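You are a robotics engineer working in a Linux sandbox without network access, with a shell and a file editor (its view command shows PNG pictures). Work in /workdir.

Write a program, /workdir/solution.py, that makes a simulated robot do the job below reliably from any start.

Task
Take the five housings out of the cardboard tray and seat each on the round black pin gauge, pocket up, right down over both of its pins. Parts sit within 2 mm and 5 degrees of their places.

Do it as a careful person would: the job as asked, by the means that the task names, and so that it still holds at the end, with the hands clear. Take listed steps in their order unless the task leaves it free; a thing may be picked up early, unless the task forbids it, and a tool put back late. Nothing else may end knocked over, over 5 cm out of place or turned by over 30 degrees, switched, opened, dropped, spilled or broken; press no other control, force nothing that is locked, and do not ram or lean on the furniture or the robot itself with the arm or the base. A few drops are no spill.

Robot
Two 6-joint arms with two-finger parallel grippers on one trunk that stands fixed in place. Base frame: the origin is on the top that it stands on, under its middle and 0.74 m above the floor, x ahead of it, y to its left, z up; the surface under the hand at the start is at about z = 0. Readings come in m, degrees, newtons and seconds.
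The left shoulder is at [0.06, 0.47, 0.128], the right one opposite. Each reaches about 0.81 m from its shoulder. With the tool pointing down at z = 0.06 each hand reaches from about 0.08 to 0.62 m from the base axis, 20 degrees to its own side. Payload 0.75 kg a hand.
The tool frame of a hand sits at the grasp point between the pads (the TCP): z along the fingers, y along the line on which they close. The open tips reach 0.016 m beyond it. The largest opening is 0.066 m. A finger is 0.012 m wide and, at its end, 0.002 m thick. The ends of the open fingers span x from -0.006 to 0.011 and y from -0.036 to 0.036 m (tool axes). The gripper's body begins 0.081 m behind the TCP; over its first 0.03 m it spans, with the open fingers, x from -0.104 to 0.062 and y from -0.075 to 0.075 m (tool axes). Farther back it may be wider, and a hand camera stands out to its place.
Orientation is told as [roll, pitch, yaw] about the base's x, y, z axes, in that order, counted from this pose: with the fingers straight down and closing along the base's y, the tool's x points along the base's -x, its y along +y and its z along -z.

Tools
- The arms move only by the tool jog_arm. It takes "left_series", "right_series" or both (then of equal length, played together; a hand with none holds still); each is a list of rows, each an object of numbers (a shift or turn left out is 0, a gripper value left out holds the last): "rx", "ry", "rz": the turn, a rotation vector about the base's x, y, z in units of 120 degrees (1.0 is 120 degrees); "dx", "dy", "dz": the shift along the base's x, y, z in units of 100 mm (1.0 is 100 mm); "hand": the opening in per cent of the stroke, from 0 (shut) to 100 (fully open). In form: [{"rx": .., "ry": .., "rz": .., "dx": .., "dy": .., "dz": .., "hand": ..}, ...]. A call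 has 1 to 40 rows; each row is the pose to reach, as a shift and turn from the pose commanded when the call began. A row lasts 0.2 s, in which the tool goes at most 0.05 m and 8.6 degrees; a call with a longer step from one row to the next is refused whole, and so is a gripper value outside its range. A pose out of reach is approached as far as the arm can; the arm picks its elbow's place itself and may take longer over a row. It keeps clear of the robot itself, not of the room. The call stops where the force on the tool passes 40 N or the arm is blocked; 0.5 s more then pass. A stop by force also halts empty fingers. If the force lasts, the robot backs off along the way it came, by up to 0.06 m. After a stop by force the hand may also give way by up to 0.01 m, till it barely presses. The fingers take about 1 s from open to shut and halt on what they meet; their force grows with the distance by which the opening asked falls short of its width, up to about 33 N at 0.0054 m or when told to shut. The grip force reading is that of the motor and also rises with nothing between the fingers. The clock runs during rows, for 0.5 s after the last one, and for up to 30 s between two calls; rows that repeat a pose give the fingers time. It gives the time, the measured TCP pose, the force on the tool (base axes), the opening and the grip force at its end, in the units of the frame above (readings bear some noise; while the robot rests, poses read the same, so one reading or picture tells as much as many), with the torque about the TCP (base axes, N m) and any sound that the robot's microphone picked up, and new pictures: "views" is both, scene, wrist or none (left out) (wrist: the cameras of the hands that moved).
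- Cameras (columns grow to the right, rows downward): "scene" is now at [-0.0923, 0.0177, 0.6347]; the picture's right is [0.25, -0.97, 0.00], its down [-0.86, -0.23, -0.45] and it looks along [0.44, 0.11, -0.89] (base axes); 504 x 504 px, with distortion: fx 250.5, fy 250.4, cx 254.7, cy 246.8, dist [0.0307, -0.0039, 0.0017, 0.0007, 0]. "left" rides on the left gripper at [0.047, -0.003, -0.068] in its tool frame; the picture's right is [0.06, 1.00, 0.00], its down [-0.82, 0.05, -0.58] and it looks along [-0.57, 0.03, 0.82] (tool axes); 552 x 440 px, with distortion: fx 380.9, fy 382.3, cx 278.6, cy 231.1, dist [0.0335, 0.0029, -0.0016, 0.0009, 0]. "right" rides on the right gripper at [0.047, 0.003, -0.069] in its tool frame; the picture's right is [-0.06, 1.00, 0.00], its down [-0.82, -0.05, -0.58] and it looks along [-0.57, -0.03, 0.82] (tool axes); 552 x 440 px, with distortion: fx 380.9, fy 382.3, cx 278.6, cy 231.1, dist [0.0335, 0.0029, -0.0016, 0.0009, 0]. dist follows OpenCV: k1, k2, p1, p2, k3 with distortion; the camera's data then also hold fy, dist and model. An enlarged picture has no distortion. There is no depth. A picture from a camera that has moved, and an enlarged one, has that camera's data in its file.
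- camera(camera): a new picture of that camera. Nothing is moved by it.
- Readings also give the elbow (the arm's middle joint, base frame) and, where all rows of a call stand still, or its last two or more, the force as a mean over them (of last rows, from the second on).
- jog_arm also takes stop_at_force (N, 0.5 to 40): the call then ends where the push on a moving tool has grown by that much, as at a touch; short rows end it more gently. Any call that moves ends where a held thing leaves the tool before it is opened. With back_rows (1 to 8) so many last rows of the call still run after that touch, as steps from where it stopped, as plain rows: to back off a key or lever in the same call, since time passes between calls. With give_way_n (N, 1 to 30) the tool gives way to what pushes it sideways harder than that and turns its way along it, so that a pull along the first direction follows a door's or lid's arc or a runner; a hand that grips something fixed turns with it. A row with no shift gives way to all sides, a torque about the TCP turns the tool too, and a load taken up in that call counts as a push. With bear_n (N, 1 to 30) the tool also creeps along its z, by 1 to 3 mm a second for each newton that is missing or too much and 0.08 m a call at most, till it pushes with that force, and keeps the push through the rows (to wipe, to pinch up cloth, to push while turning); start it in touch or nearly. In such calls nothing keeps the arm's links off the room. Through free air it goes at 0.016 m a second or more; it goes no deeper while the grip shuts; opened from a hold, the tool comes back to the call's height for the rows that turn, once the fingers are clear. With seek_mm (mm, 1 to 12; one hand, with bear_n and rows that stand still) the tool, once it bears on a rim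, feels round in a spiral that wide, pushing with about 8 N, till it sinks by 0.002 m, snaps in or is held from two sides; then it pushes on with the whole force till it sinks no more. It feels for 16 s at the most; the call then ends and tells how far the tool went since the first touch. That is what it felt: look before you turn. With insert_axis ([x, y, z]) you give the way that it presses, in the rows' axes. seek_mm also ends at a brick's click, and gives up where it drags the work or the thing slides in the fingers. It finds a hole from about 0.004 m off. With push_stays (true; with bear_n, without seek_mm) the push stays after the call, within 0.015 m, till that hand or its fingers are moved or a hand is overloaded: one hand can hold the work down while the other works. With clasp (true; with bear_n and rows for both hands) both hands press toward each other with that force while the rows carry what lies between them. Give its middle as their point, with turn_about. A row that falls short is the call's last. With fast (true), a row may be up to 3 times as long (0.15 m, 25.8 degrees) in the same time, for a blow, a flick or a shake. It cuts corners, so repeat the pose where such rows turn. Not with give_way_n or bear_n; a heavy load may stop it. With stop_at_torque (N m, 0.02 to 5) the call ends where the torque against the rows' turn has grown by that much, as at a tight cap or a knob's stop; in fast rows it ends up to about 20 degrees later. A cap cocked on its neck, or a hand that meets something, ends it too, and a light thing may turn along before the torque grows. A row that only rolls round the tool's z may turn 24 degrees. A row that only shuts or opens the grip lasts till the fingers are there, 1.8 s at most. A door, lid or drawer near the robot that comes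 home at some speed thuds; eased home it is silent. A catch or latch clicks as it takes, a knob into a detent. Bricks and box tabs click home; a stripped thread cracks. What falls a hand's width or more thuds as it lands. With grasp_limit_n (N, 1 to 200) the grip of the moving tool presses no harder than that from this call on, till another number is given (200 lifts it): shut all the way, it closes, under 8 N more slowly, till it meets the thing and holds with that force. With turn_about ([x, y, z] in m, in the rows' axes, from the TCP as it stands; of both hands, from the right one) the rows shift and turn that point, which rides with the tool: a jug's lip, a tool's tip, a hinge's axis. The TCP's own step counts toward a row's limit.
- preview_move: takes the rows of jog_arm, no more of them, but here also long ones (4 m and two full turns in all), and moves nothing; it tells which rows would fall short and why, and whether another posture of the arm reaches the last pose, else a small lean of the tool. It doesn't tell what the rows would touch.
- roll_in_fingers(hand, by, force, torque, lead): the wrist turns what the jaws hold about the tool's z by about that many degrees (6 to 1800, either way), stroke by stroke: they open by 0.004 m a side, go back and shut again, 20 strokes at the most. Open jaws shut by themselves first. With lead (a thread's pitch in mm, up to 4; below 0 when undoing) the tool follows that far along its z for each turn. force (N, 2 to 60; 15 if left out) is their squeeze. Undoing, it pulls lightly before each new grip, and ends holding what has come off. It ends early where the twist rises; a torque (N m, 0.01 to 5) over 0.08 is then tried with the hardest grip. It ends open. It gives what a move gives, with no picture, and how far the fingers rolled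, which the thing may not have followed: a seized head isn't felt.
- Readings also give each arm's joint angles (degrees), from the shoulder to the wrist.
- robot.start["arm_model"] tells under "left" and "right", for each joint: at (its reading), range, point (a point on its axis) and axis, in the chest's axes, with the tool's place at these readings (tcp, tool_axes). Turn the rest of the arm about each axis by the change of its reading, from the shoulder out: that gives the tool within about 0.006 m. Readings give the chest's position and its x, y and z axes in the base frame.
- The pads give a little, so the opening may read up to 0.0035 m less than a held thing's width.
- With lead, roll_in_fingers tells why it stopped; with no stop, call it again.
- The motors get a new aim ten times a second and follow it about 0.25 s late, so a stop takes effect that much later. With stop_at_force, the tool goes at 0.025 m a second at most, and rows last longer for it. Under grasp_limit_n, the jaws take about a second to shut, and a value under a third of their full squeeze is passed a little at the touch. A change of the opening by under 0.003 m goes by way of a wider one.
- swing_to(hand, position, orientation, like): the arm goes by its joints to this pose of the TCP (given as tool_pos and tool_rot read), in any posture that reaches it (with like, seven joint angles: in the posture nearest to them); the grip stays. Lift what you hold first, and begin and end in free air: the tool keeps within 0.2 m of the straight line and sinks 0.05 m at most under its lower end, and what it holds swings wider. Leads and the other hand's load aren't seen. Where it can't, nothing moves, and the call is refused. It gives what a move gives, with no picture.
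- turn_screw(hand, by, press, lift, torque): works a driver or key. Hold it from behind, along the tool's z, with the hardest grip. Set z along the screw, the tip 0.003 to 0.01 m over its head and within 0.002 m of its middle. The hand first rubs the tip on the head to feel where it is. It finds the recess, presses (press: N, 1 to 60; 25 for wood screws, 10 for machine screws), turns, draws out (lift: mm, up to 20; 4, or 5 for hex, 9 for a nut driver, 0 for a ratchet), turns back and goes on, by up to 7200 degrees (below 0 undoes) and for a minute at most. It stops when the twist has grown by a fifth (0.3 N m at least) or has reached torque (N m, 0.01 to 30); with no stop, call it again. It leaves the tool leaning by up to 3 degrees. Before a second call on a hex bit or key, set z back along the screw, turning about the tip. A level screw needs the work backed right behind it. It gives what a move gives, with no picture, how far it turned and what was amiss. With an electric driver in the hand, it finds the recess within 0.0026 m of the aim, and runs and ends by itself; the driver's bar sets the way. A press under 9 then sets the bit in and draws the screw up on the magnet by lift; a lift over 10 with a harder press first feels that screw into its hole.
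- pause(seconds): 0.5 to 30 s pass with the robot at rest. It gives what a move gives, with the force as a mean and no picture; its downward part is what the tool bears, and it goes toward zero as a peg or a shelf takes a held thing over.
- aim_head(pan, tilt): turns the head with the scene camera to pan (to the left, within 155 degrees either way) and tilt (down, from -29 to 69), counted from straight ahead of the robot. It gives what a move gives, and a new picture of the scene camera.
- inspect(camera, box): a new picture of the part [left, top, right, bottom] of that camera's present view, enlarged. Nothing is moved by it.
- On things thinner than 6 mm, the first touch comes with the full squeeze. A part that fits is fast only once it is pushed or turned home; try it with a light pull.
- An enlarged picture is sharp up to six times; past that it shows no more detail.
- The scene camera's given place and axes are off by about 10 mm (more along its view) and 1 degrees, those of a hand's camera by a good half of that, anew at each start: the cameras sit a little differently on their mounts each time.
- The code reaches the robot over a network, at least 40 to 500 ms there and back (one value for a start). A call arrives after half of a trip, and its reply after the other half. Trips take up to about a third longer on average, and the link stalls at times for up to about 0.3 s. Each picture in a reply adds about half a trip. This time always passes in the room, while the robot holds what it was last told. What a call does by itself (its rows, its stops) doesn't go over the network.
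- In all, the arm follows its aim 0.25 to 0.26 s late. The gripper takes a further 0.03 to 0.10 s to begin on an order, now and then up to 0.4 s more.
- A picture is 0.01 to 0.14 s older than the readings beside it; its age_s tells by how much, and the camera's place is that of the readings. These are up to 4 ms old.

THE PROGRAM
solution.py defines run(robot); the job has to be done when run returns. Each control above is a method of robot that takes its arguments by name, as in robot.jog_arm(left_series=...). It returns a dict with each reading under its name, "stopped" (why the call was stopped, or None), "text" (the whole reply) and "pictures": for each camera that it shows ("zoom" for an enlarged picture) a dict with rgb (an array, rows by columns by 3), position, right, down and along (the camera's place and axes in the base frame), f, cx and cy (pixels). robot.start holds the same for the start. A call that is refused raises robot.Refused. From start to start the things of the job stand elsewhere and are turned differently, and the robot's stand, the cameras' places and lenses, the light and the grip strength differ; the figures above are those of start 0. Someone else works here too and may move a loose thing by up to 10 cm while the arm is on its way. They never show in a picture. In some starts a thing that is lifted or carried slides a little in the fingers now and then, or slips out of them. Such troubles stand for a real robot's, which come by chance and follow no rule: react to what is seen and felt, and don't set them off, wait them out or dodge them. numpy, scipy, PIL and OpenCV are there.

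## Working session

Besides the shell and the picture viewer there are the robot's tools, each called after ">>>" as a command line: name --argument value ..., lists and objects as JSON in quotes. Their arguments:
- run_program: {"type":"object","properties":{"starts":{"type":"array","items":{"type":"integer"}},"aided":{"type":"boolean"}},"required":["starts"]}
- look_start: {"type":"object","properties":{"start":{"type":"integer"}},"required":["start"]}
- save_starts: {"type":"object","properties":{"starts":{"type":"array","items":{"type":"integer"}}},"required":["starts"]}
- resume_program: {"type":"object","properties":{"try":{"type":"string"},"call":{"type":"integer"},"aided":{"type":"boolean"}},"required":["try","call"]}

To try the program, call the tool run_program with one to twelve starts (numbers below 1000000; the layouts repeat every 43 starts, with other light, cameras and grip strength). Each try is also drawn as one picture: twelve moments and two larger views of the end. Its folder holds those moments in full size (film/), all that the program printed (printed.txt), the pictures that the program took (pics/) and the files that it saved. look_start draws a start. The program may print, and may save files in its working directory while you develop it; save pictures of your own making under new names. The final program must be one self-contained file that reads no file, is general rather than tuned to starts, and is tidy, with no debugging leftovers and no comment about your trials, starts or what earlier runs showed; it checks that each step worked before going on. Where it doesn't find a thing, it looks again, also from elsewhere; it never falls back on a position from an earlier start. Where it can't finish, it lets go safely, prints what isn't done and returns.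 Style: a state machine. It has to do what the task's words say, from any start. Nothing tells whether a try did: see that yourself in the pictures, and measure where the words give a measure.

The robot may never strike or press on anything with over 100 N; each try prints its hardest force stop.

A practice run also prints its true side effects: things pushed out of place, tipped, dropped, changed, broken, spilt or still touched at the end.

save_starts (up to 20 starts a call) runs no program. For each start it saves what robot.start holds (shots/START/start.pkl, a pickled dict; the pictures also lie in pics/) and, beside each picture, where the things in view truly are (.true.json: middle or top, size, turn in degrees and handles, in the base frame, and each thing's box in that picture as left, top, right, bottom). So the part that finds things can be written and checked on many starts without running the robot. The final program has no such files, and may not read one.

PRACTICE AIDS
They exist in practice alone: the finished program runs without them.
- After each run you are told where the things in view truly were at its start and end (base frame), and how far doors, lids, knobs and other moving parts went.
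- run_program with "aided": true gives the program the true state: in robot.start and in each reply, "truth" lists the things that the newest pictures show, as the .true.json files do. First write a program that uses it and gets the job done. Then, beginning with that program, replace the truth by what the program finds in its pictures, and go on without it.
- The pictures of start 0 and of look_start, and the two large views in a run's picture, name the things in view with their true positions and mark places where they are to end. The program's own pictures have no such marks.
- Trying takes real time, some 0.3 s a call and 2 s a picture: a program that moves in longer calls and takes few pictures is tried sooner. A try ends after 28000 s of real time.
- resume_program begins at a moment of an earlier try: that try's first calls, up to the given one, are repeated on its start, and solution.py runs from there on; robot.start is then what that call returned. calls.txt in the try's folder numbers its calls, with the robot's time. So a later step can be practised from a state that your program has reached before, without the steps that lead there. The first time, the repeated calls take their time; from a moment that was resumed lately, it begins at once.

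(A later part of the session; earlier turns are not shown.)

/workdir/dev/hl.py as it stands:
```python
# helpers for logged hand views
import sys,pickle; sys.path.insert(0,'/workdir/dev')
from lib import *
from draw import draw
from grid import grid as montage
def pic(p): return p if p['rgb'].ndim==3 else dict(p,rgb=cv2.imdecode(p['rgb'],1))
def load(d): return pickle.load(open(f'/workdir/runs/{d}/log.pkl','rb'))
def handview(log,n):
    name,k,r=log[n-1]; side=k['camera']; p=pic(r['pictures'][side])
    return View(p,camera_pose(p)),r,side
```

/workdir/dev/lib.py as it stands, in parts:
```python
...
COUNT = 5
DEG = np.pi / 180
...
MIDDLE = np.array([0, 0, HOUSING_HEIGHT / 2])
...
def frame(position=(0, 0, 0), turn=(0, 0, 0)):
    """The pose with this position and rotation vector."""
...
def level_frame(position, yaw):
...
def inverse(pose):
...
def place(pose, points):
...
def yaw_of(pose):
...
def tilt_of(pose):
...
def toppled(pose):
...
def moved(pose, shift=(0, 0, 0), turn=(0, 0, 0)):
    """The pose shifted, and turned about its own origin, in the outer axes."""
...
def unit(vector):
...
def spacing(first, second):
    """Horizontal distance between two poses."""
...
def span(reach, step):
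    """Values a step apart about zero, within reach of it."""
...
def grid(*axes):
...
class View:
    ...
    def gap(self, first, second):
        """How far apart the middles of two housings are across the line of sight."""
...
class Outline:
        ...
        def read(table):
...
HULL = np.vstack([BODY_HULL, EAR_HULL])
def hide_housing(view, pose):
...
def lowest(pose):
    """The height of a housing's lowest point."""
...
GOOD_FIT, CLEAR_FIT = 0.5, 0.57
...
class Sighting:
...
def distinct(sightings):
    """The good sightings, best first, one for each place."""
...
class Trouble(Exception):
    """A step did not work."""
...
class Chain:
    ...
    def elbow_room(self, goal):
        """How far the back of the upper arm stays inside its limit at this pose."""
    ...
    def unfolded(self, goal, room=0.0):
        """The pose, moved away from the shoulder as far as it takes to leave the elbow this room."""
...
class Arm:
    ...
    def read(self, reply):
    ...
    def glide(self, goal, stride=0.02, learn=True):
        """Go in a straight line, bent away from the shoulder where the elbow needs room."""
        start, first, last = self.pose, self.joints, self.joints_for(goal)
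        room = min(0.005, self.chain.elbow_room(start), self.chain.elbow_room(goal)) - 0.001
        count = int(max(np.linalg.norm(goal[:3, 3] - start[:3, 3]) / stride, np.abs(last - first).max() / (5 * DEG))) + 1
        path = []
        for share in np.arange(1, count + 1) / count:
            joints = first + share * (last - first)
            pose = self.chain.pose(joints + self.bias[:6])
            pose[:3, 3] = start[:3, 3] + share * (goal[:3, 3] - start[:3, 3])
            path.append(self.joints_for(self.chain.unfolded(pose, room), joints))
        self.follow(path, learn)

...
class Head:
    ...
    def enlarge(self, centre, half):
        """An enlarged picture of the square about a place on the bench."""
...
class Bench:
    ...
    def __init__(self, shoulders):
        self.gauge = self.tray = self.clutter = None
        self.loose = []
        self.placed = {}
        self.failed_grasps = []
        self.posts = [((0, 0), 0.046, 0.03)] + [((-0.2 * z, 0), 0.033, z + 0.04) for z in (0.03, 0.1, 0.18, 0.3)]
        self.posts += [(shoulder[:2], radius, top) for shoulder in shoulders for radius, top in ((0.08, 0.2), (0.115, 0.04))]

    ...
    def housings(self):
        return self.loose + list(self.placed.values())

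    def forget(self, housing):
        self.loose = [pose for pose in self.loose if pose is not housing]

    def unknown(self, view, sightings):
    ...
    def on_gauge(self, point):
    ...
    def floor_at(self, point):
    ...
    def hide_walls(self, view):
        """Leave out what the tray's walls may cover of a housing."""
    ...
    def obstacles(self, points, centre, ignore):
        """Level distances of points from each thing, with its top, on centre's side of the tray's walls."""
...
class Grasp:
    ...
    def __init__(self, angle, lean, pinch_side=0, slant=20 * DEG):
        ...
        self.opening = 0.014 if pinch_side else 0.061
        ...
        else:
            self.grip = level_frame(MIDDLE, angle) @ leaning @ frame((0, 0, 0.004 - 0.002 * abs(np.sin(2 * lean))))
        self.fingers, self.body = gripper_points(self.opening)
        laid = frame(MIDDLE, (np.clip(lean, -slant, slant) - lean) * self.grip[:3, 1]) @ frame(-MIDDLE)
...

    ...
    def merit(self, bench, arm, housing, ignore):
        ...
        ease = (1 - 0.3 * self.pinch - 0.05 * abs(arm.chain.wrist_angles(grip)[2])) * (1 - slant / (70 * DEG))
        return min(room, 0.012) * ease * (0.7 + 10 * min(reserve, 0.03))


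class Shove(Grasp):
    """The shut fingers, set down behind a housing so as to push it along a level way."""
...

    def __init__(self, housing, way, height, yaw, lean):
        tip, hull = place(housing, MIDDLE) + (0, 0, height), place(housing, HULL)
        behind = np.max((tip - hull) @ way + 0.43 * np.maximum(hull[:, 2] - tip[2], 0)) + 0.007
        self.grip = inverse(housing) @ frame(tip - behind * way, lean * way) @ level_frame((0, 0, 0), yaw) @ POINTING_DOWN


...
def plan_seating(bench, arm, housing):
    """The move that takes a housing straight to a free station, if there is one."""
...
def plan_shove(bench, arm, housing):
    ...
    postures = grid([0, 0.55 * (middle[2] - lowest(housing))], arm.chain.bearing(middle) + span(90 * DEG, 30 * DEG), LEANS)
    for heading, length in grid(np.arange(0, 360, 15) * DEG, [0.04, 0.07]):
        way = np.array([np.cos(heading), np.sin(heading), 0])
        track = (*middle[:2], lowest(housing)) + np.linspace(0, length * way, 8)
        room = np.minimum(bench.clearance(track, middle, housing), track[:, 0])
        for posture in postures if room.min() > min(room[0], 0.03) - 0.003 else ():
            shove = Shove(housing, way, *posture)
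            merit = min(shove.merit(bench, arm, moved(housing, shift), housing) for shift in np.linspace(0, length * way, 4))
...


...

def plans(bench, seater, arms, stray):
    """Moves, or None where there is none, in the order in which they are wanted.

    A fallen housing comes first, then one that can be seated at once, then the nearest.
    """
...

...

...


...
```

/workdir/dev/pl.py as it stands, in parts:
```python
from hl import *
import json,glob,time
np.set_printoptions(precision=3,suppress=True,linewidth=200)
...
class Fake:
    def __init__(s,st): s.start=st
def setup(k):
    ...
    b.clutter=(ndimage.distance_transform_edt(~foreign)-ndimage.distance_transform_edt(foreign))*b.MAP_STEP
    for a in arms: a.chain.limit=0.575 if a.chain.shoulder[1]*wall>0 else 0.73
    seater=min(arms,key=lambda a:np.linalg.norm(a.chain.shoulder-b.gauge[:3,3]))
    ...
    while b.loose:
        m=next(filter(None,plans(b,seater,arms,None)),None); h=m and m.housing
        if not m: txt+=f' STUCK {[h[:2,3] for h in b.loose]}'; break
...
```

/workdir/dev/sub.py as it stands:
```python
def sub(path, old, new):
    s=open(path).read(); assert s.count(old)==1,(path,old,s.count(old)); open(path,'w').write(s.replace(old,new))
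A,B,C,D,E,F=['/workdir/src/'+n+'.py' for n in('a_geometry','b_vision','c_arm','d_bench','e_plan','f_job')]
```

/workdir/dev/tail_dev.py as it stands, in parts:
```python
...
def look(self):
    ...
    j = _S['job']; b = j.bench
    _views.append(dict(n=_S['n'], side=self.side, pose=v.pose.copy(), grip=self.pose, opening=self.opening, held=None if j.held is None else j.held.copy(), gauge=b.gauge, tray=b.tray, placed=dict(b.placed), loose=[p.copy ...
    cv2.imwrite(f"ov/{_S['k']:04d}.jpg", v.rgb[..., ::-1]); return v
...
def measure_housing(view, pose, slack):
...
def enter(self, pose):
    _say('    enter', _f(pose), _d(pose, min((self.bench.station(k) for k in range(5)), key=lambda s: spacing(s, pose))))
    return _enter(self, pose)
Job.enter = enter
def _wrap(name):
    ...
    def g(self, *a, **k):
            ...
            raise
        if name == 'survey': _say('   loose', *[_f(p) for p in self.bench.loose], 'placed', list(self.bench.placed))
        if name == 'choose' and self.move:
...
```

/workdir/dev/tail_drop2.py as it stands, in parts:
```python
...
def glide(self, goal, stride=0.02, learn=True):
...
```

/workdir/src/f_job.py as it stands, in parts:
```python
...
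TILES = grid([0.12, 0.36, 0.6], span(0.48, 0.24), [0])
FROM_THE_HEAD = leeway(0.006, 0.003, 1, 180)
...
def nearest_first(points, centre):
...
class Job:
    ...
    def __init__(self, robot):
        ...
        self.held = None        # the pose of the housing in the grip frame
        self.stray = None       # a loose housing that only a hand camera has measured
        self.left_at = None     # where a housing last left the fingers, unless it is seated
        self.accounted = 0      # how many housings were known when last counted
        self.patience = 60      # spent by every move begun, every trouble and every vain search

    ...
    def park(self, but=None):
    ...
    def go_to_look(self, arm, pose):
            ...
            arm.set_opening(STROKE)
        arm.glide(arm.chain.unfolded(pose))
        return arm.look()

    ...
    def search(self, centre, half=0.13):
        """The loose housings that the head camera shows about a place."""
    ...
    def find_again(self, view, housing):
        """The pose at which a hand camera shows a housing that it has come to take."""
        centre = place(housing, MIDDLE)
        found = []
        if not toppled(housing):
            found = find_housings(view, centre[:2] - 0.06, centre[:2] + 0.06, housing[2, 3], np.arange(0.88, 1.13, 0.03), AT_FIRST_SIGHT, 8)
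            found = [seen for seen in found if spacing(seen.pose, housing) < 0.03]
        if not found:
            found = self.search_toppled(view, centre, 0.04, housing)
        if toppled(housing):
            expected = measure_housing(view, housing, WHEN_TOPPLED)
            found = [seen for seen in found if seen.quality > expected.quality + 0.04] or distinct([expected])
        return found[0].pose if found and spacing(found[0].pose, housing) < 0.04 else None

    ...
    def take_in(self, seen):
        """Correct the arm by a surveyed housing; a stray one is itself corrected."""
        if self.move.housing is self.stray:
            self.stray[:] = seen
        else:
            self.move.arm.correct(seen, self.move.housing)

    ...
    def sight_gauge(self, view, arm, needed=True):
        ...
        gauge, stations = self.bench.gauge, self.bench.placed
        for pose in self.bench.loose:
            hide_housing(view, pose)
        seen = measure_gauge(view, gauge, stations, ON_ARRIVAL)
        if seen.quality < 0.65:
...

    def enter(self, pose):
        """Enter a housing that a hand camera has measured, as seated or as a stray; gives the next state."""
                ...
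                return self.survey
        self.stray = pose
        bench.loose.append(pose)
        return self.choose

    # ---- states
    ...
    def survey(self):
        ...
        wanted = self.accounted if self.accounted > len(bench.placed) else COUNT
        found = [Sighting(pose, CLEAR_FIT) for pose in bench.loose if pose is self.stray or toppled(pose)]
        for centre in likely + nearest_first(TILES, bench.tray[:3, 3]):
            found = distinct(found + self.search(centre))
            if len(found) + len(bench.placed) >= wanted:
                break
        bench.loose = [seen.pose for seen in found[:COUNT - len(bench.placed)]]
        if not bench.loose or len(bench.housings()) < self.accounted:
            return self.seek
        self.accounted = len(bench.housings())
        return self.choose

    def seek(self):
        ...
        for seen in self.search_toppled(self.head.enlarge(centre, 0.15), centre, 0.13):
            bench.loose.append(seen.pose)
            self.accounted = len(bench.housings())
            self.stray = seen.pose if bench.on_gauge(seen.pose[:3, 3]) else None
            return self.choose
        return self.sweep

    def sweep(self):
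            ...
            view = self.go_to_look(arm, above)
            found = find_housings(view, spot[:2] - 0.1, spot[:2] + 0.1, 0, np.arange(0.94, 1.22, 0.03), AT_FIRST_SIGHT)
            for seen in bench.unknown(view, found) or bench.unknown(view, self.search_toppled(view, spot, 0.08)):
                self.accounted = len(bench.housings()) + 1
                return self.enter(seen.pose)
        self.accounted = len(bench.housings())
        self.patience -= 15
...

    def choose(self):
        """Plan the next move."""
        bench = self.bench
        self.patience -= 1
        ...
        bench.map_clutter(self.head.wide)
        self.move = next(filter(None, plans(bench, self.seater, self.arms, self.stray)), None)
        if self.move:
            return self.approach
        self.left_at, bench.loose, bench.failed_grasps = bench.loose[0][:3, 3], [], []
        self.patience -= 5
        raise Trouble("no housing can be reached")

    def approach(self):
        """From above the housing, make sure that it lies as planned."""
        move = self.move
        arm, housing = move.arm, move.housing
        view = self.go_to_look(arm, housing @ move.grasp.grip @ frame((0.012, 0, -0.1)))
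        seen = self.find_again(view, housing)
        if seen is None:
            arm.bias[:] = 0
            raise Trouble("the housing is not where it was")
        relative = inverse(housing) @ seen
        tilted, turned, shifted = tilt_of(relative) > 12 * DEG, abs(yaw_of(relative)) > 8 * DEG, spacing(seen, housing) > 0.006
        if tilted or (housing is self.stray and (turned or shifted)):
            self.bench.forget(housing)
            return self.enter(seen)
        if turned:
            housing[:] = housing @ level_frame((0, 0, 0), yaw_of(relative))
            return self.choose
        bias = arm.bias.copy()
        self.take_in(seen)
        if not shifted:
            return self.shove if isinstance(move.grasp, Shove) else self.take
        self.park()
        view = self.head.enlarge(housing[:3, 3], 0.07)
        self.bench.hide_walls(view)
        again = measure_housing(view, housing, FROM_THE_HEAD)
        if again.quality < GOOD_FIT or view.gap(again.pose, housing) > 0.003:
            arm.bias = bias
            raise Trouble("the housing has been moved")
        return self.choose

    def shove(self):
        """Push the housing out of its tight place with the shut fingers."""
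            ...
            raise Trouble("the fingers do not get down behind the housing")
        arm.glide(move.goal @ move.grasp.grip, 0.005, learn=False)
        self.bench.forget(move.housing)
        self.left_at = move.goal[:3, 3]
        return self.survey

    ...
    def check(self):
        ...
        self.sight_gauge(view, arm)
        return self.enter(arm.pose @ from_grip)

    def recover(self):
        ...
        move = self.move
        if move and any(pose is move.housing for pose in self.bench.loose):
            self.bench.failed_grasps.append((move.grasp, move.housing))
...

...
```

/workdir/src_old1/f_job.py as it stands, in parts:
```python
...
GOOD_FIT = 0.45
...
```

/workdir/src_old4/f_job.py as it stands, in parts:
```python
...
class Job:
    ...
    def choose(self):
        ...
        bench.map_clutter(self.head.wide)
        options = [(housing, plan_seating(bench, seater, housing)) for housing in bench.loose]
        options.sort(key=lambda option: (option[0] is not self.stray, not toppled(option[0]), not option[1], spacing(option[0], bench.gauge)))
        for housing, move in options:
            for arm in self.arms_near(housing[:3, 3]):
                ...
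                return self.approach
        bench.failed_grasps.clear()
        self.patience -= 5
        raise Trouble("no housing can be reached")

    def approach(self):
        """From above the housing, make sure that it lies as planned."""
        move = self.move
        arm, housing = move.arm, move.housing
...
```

View /workdir/view/a.png

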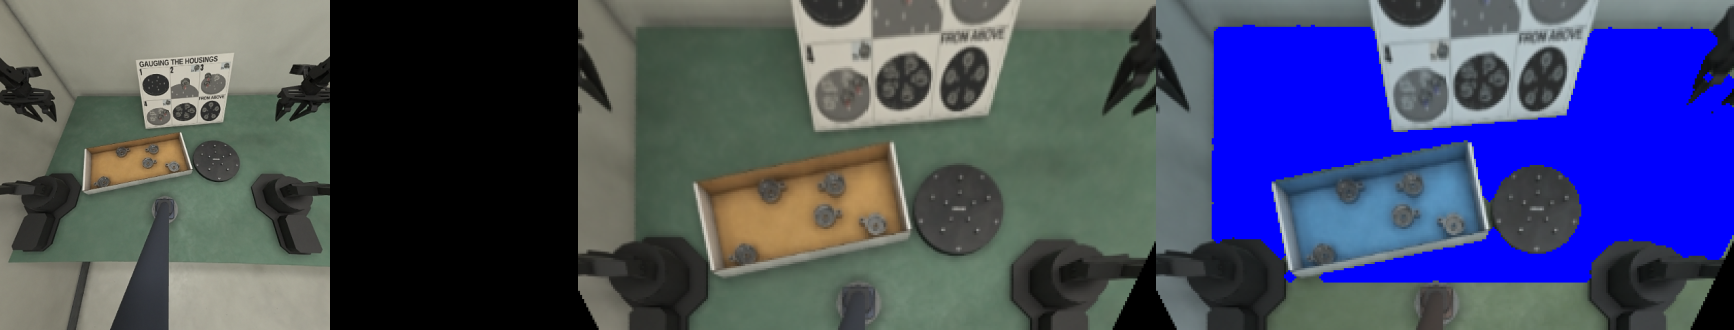

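```bash
cd /workdir/dev && sed -i 's/a.chain.limit=0.575 if/a.chain.limit=float(os.environ.get("LIM",0.565)) if/; s/^import json,glob,time/import json,glob,time,os/' pl.py && export OMP_NUM_THREADS=1 OPENBLAS_NUM_THREADS=1; for L in 0.55 0.54; do (LIM=$L python pl.py $(seq 0 21) > /tmp/p1.txt & LIM=$L python pl.py $(seq 22 42) > /tmp/p2.txt; wait); echo LIM $L; cat /tmp/p1.txt /tmp/p2.txt | grep -P "STUCK|e-\d|[pd]-?[34][05]\(|\([0-3]," | cut -c1-150; done
```

```text
LIM 0.55
5: g[ 0.214 -0.251]  rp(8,e324) S lp(8,e142) S ld(12,e107) S lp(7,e33) S ld30(4,e47) S
7: g[ 0.238 -0.218]  S ld(12,e136) S ld(11,e58) S lp(8,e74) S lp-15(2,e21) S
9: g[ 0.13  -0.245]  S lp(8,e138) S ld(11,e70) S ld15(8,e19) S STUCK [array([0.171, 0.303])]
38: g[ 0.226 -0.233]  rp(8,e325) S lp(8,e123) S ld(12,e145) S ld(12,e49) S ld30(3,e45) S
41: g[ 0.235 -0.23 ]  rd(12,e321) S ld(3,e182) S ld(12,e87) S ld(12,e69) S ld15(9,e38) S
LIM 0.54
0: g[ 0.319 -0.134]  lp(8,e52) S ld(12,e74) S ld(9,e-2) S ld(12,e32) S lp(8,e30) S
5: g[ 0.214 -0.251]  rp(8,e324) S lp(8,e132) S ld(12,e97) S lp(7,e23) S ld30(3,e37) S
7: g[ 0.238 -0.218]  S ld(12,e126) S ld(11,e48) S lp(8,e64) S STUCK [array([0.221, 0.351])]
9: g[ 0.13  -0.245]  S lp(8,e128) S ld(11,e60) S ld15(7,e21) S STUCK [array([0.171, 0.303])]
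26: g[ 0.343 -0.236]  S S ld(11,e54) S lp(7,e-4) S ld15(9,e28) S
38: g[ 0.226 -0.233]  rp(8,e325) S lp(8,e113) S ld(12,e135) S ld(12,e39) S ld30(2,e35) S
41: g[ 0.235 -0.23 ]  rd(12,e321) S ld(3,e172) S ld(12,e77) S ld(12,e59) S ld15(9,e28) S
```

```bash
cd /workdir/dev && cat > e4.py <<'EOF'
from sub import *
# elbow margins
sub(C, "room = min(0.005, self.chain.elbow_room(start)", "room = min(0.025, self.chain.elbow_room(start)")
sub(F, "arm.glide(arm.chain.unfolded(pose))", "arm.glide(arm.chain.unfolded(pose, 0.015))")
sub(E, "* (0.7 + 10 * min(reserve, 0.03))", "* (0.55 + 15 * min(reserve, 0.03))")
# grip offset
sub(E, "            self.grip = level_frame(MIDDLE, angle) @ leaning @ frame((0, 0, 0.004 - 0.002 * abs(np.sin(2 * lean))))\n",
       "            shallow = 0.004 * abs(np.sin(lean)) * np.sign(round(np.cos(lean), 6))\n"
       "            self.grip = level_frame(MIDDLE + (0, 0, shallow), angle) @ leaning @ frame((0, 0, 0.004))\n")
sub(E, "[0.04, 0.07]", "[0.05, 0.08]")
# strays
sub(D, '''        self.loose = []
        self.placed = {}
        self.failed_grasps = []
''', '''        self.loose = []         # housings that the head camera shows flat on the bench or in the tray
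        self.strays = []        # housings that are toppled, on the gauge or hidden from it
        self.placed = {}        # seated housings, by station
        self.failed_grasps = []
''')
sub(D, '''        return self.loose + list(self.placed.values())

    def forget(self, housing):
        self.loose = [pose for pose in self.loose if pose is not housing]
''', '''        return self.strays + self.loose + list(self.placed.values())

    def is_stray(self, housing):
        return any(pose is housing for pose in self.strays)

    def forget(self, housing):
        self.loose, self.strays = ([pose for pose in poses if pose is not housing] for poses in (self.loose, self.strays))

    def add_stray(self, pose, eye):
        """Enter a sighting. Off the gauge, it is moved along the line of sight to its floor, and out of the walls."""
        def overlap(option):
            hull = place(option, HULL)
            distances, tops = self.obstacles(hull, middle, None)
            return max(0.0005, np.minimum(-distances, tops[:, None] - hull[:, 2]).max())

        middle = place(pose, MIDDLE)
        drop = lowest(pose) - self.floor_at(middle)
        if not self.on_gauge(middle) and drop < 0.025:
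            pose = moved(pose, (middle - eye) * drop / (eye - middle)[2])
            shifts = sorted(grid(span(0.012, 0.002), span(0.012, 0.002), [0]), key=np.linalg.norm)
            pose = min((moved(pose, shift) for shift in shifts), key=overlap)
        self.strays.append(pose)
''')
sub(E, "def plans(bench, seater, arms, stray):", "def plans(bench, seater, arms):")
sub(E, '''    options = [(housing, plan_seating(bench, seater, housing)) for housing in bench.loose]
    options.sort(key=lambda option: (option[0] is not stray, not toppled(option[0]), not option[1], spacing(option[0], bench.gauge)))
''', '''    options = [(housing, plan_seating(bench, seater, housing)) for housing in bench.strays + bench.loose]
    options.sort(key=lambda option: (not bench.is_stray(option[0]), not option[1], spacing(option[0], bench.gauge)))
''')
sub(E, "A fallen housing comes first,", "A stray housing comes first,")
sub(F, "        self.stray = None       # a loose housing that only a hand camera has measured\n", "")
sub(F, "self.patience = 60 ", "self.patience = 90 ")
sub(F, '''        if self.move.housing is self.stray:
            self.stray[:] = seen
''', '''        if self.bench.is_stray(self.move.housing):
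            self.move.housing[:] = seen
''')
sub(F, "        for pose in self.bench.loose:\n            hide_housing(view, pose)\n", "        for pose in self.bench.loose + self.bench.strays:\n            hide_housing(view, pose)\n")
sub(F, "    def enter(self, pose):", "    def enter(self, pose, view):")
sub(F, '''        self.stray = pose
        bench.loose.append(pose)
        return self.choose
''', '''        bench.add_stray(pose, view.eye)
        return self.choose
''')
sub(F, '''        found = [Sighting(pose, CLEAR_FIT) for pose in bench.loose if pose is self.stray or toppled(pose)]
        for centre in likely + nearest_first(TILES, bench.tray[:3, 3]):
            found = distinct(found + self.search(centre))
            if len(found) + len(bench.placed) >= wanted:
                break
        bench.loose = [seen.pose for seen in found[:COUNT - len(bench.placed)]]
        if not bench.loose or len(bench.housings()) < self.accounted:
            return self.seek
''', '''        found = []
        for centre in likely + nearest_first(TILES, bench.tray[:3, 3]):
            found = distinct(found + self.search(centre))
            bench.loose = [seen.pose for seen in found[:COUNT - len(bench.placed)]]
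            bench.strays = [stray for stray in bench.strays if all(wide.gap(stray, pose) > 0.02 for pose in bench.loose)]
            if len(bench.housings()) >= wanted:
                break
        if len(bench.housings()) < max(self.accounted, len(bench.placed) + 1):
            return self.seek
''')
sub(F, '''            bench.loose.append(seen.pose)
            self.accounted = len(bench.housings())
            self.stray = seen.pose if bench.on_gauge(seen.pose[:3, 3]) else None
            return self.choose
''', '''            bench.add_stray(seen.pose, self.head.wide.eye)
            self.accounted = len(bench.housings())
            return self.choose
''')
sub(F, "np.arange(0.94, 1.22, 0.03)", "np.arange(0.94, 1.32, 0.03)")
sub(F, "                return self.enter(seen.pose)\n", "                return self.enter(seen.pose, view)\n")
sub(F, "plans(bench, self.seater, self.arms, self.stray)", "plans(bench, self.seater, self.arms)")
sub(F, '''        self.left_at, bench.loose, bench.failed_grasps = bench.loose[0][:3, 3], [], []
        self.patience -= 5
        raise Trouble("no housing can be reached")
''', '''        bench.failed_grasps.clear()
        self.patience -= 5
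        if not bench.strays:
            raise Trouble("no housing can be reached")
        self.left_at = bench.strays.pop(0)[:3, 3]
        return self.sweep
''')
sub(F, '''        """Plan the next move."""
''', '''        """Plan the next move. A stray that offers no hold is looked at anew."""
''')
old=open(F).read(); a=old.index('    def approach(self):'); b=old.index('    def shove(self):')
open(F,'w').write(old[:a]+'''    def approach(self):
        """From above the housing, make sure that it lies as planned."""
        move, bench = self.move, self.bench
        arm, housing, stray = move.arm, move.housing, bench.is_stray(move.housing)
        view = self.go_to_look(arm, housing @ move.grasp.grip @ frame((0.028, 0, -0.115) if stray else (0.012, 0, -0.1)))
        seen = self.find_again(view, housing)
        if seen is None:
            arm.bias[:] = 0
            raise Trouble("the housing is not where it was")
        relative, shift = inverse(housing) @ seen, spacing(seen, housing)
        if tilt_of(relative) > 12 * DEG or (stray and shift > 0.025):
            bench.forget(housing)
            return self.enter(seen, view)
        if abs(yaw_of(relative)) > 8 * DEG:
            housing[:] = housing @ level_frame((0, 0, 0), yaw_of(relative))
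            return self.choose
        bias = arm.bias.copy()
        self.take_in(seen)
        if stray or shift < 0.006:
            return self.shove if isinstance(move.grasp, Shove) else self.take
        self.park()
        view = self.head.enlarge(housing[:3, 3], 0.07)
        bench.hide_walls(view)
        again = measure_housing(view, housing, FROM_THE_HEAD)
        if again.quality < GOOD_FIT or view.gap(again.pose, housing) > 0.003:
            arm.bias = bias
            raise Trouble("the housing has been moved")
        return self.choose

'''+old[b:])
sub(F, "        return self.enter(arm.pose @ from_grip)\n", "        return self.enter(arm.pose @ from_grip, view)\n")
sub(F, "any(pose is move.housing for pose in self.bench.loose)", "any(pose is move.housing for pose in self.bench.housings())")
# the shove's end is kept as a shift of the hand
sub(F, '''        arm.glide(move.goal @ move.grasp.grip, 0.005, learn=False)
        self.bench.forget(move.housing)
        self.left_at = move.goal[:3, 3]
''', '''        arm.glide(moved(start, move.grasp.push), 0.005, learn=False)
        self.bench.forget(move.housing)
        self.left_at = move.goal[:3, 3]
''')
sub(E, '''    def __init__(self, housing, way, height, yaw, lean):
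        tip, hull = place(housing, MIDDLE) + (0, 0, height), place(housing, HULL)
''', '''    def __init__(self, housing, push, height, yaw, lean):
        self.push = push
        tip, hull, way = place(housing, MIDDLE) + (0, 0, height), place(housing, HULL), unit(push)
''')
sub(E, '''        way = np.array([np.cos(heading), np.sin(heading), 0])
        track = (*middle[:2], lowest(housing)) + np.linspace(0, length * way, 8)
''', '''        push = length * np.array([np.cos(heading), np.sin(heading), 0])
        track = (*middle[:2], lowest(housing)) + np.linspace(0, push, 8)
''')
s=open(E).read().replace('Shove(housing, way, *posture)','Shove(housing, push, *posture)').replace('length * way','push'); open(E,'w').write(s)
EOF
python e4.py && cd .. && sed -i 's/^def enter(self, pose):/def enter(self, pose, view):/; s/return _enter(self, pose)/return _enter(self, pose, view)/; s/loose=\[p.copy() for p in b.loose\]/loose=[p.copy() for p in b.loose], strays=[p.copy() for p in b.strays]/' dev/tail_dev.py && sed -i "s/_say('   loose', \*\[_f(p) for p in self.bench.loose\]/_say('   loose', *[_f(p) for p in self.bench.loose], 'strays', *[_f(p) for p in self.bench.strays]/" dev/tail_dev.py && sed -i 's/plans(b,seater,arms,None)/plans(b,seater,arms)/' dev/pl.py dev/t13.py && ./build.sh dev/tail_dev.py dev/tail_drop2.py && grep -n "stray" src/f_job.py | cut -c1-140 && cd dev && export OMP_NUM_THREADS=1 OPENBLAS_NUM_THREADS=1 && (LIM=0.56 python pl.py $(seq 0 21) > /tmp/p1.txt & LIM=0.56 python pl.py $(seq 22 42) > /tmp/p2.txt; wait); cat /tmp/p1.txt /tmp/p2.txt | grep -P "STUCK|e-?\d\)|[pd]-?[34][05]\(|\([0-3],|Error" | cut -c1-150
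```

```text
146:        """Correct the arm by a surveyed housing; a stray one is itself corrected."""
147:        if self.bench.is_stray(self.move.housing):
174:        for pose in self.bench.loose + self.bench.strays:
187:        """Enter a housing that a hand camera has measured, as seated or as a stray; gives the next state."""
194:        bench.add_stray(pose, view.eye)
253:            bench.strays = [stray for stray in bench.strays if all(wide.gap(stray, pose) > 0.02 for pose in bench.loose)]
266:            bench.add_stray(seen.pose, self.head.wide.eye)
292:        """Plan the next move. A stray that offers no hold is looked at anew."""
303:        if not bench.strays:
305:        self.left_at = bench.strays.pop(0)[:3, 3]
311:        arm, housing, stray = move.arm, move.housing, bench.is_stray(move.housing)
312:        view = self.go_to_look(arm, housing @ move.grasp.grip @ frame((0.028, 0, -0.115) if stray else (0.012, 0, -0.1)))
318:        if tilt_of(relative) > 12 * DEG or (stray and shift > 0.025):
326:        if stray or shift < 0.006:
5: g[ 0.214 -0.251]  rp(8,e324) S lp(8,e152) S ld(12,e117) S lp(7,e43) S ld30(3,e56) S
7: g[ 0.238 -0.218]  S ld(12,e146) S ld(11,e68) S lp(8,e84) S lp-15(2,e31) S
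9: g[ 0.13  -0.245]  S lp(8,e148) S ld(11,e80) S ld15(9,e29) S lp15(4,e8) S
36: g[ 0.238 -0.221]  rp(8,e310) S rd(11,e373) S ld(11,e113) S ld(11,e100) S lp(6,e9) S
38: g[ 0.226 -0.233]  rp(8,e325) S lp(8,e133) S ld(12,e155) S ld(12,e59) S lp15(4,e8) S
41: g[ 0.235 -0.23 ]  rd(12,e321) S ld(3,e192) S ld(12,e97) S ld(12,e79) S ld15(9,e48) S
```

```bash
cd /workdir && cat build.sh && wc -l src/*.py solution.py && ls && ls dev
```

```text
#!/bin/bash
# usage: build.sh [dev tail files...]
cd /workdir; cat src/*.py "$@" > solution.py; cat src/*.py > dev/lib.py
   126 src/a_geometry.py
   591 src/b_vision.py
   256 src/c_arm.py
   179 src/d_bench.py
   191 src/e_plan.py
   485 src/f_job.py
  1969 solution.py
  3797 total
build.sh
dev
diag.txt
ov
pics
runs
shots
solution.py
src
src_old1
src_old2
src_old3
src_old4
start0
view
b1.py
br.sh
br2.sh
common.py
draw.py
e1.py
e2.py
e3.py
e4.py
edge.pkl
edge_fit.pkl
f1.py
f2.py
fi.py
g1.pkl
g1.py
g2.py
g3.pkl
g3.py
g4.py
g5.py
gauges.pkl
grid.py
gv.pkl
h1.pkl
h1.py
h2.pkl
h2.py
hl.py
hv.pkl
kin.py
lib.py
mont.py
p1.py
pl.py
pl2.py
plot.py
ref14.pkl
s1.py
s2.py
st.py
stat.py
sub.py
t1.py
t10.py
t11.py
t12.py
t13.py
t14.py
t15.py
t16.py
t17.py
t18.py
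t2.py
t3.py
t4.pkl
t4.py
t5.py
t6.py
t7.py
t8.py
t9.py
tail_ctl.py
tail_dev.py
tail_drop.py
tail_drop2.py
tail_pole.py
tail_resume.py
tail_survey.py
tail_topple.py
top.py
v1.py
v2.py
v3.py
v4.py
v5.py
v6.py
w1.py
w2.py
which.py
```

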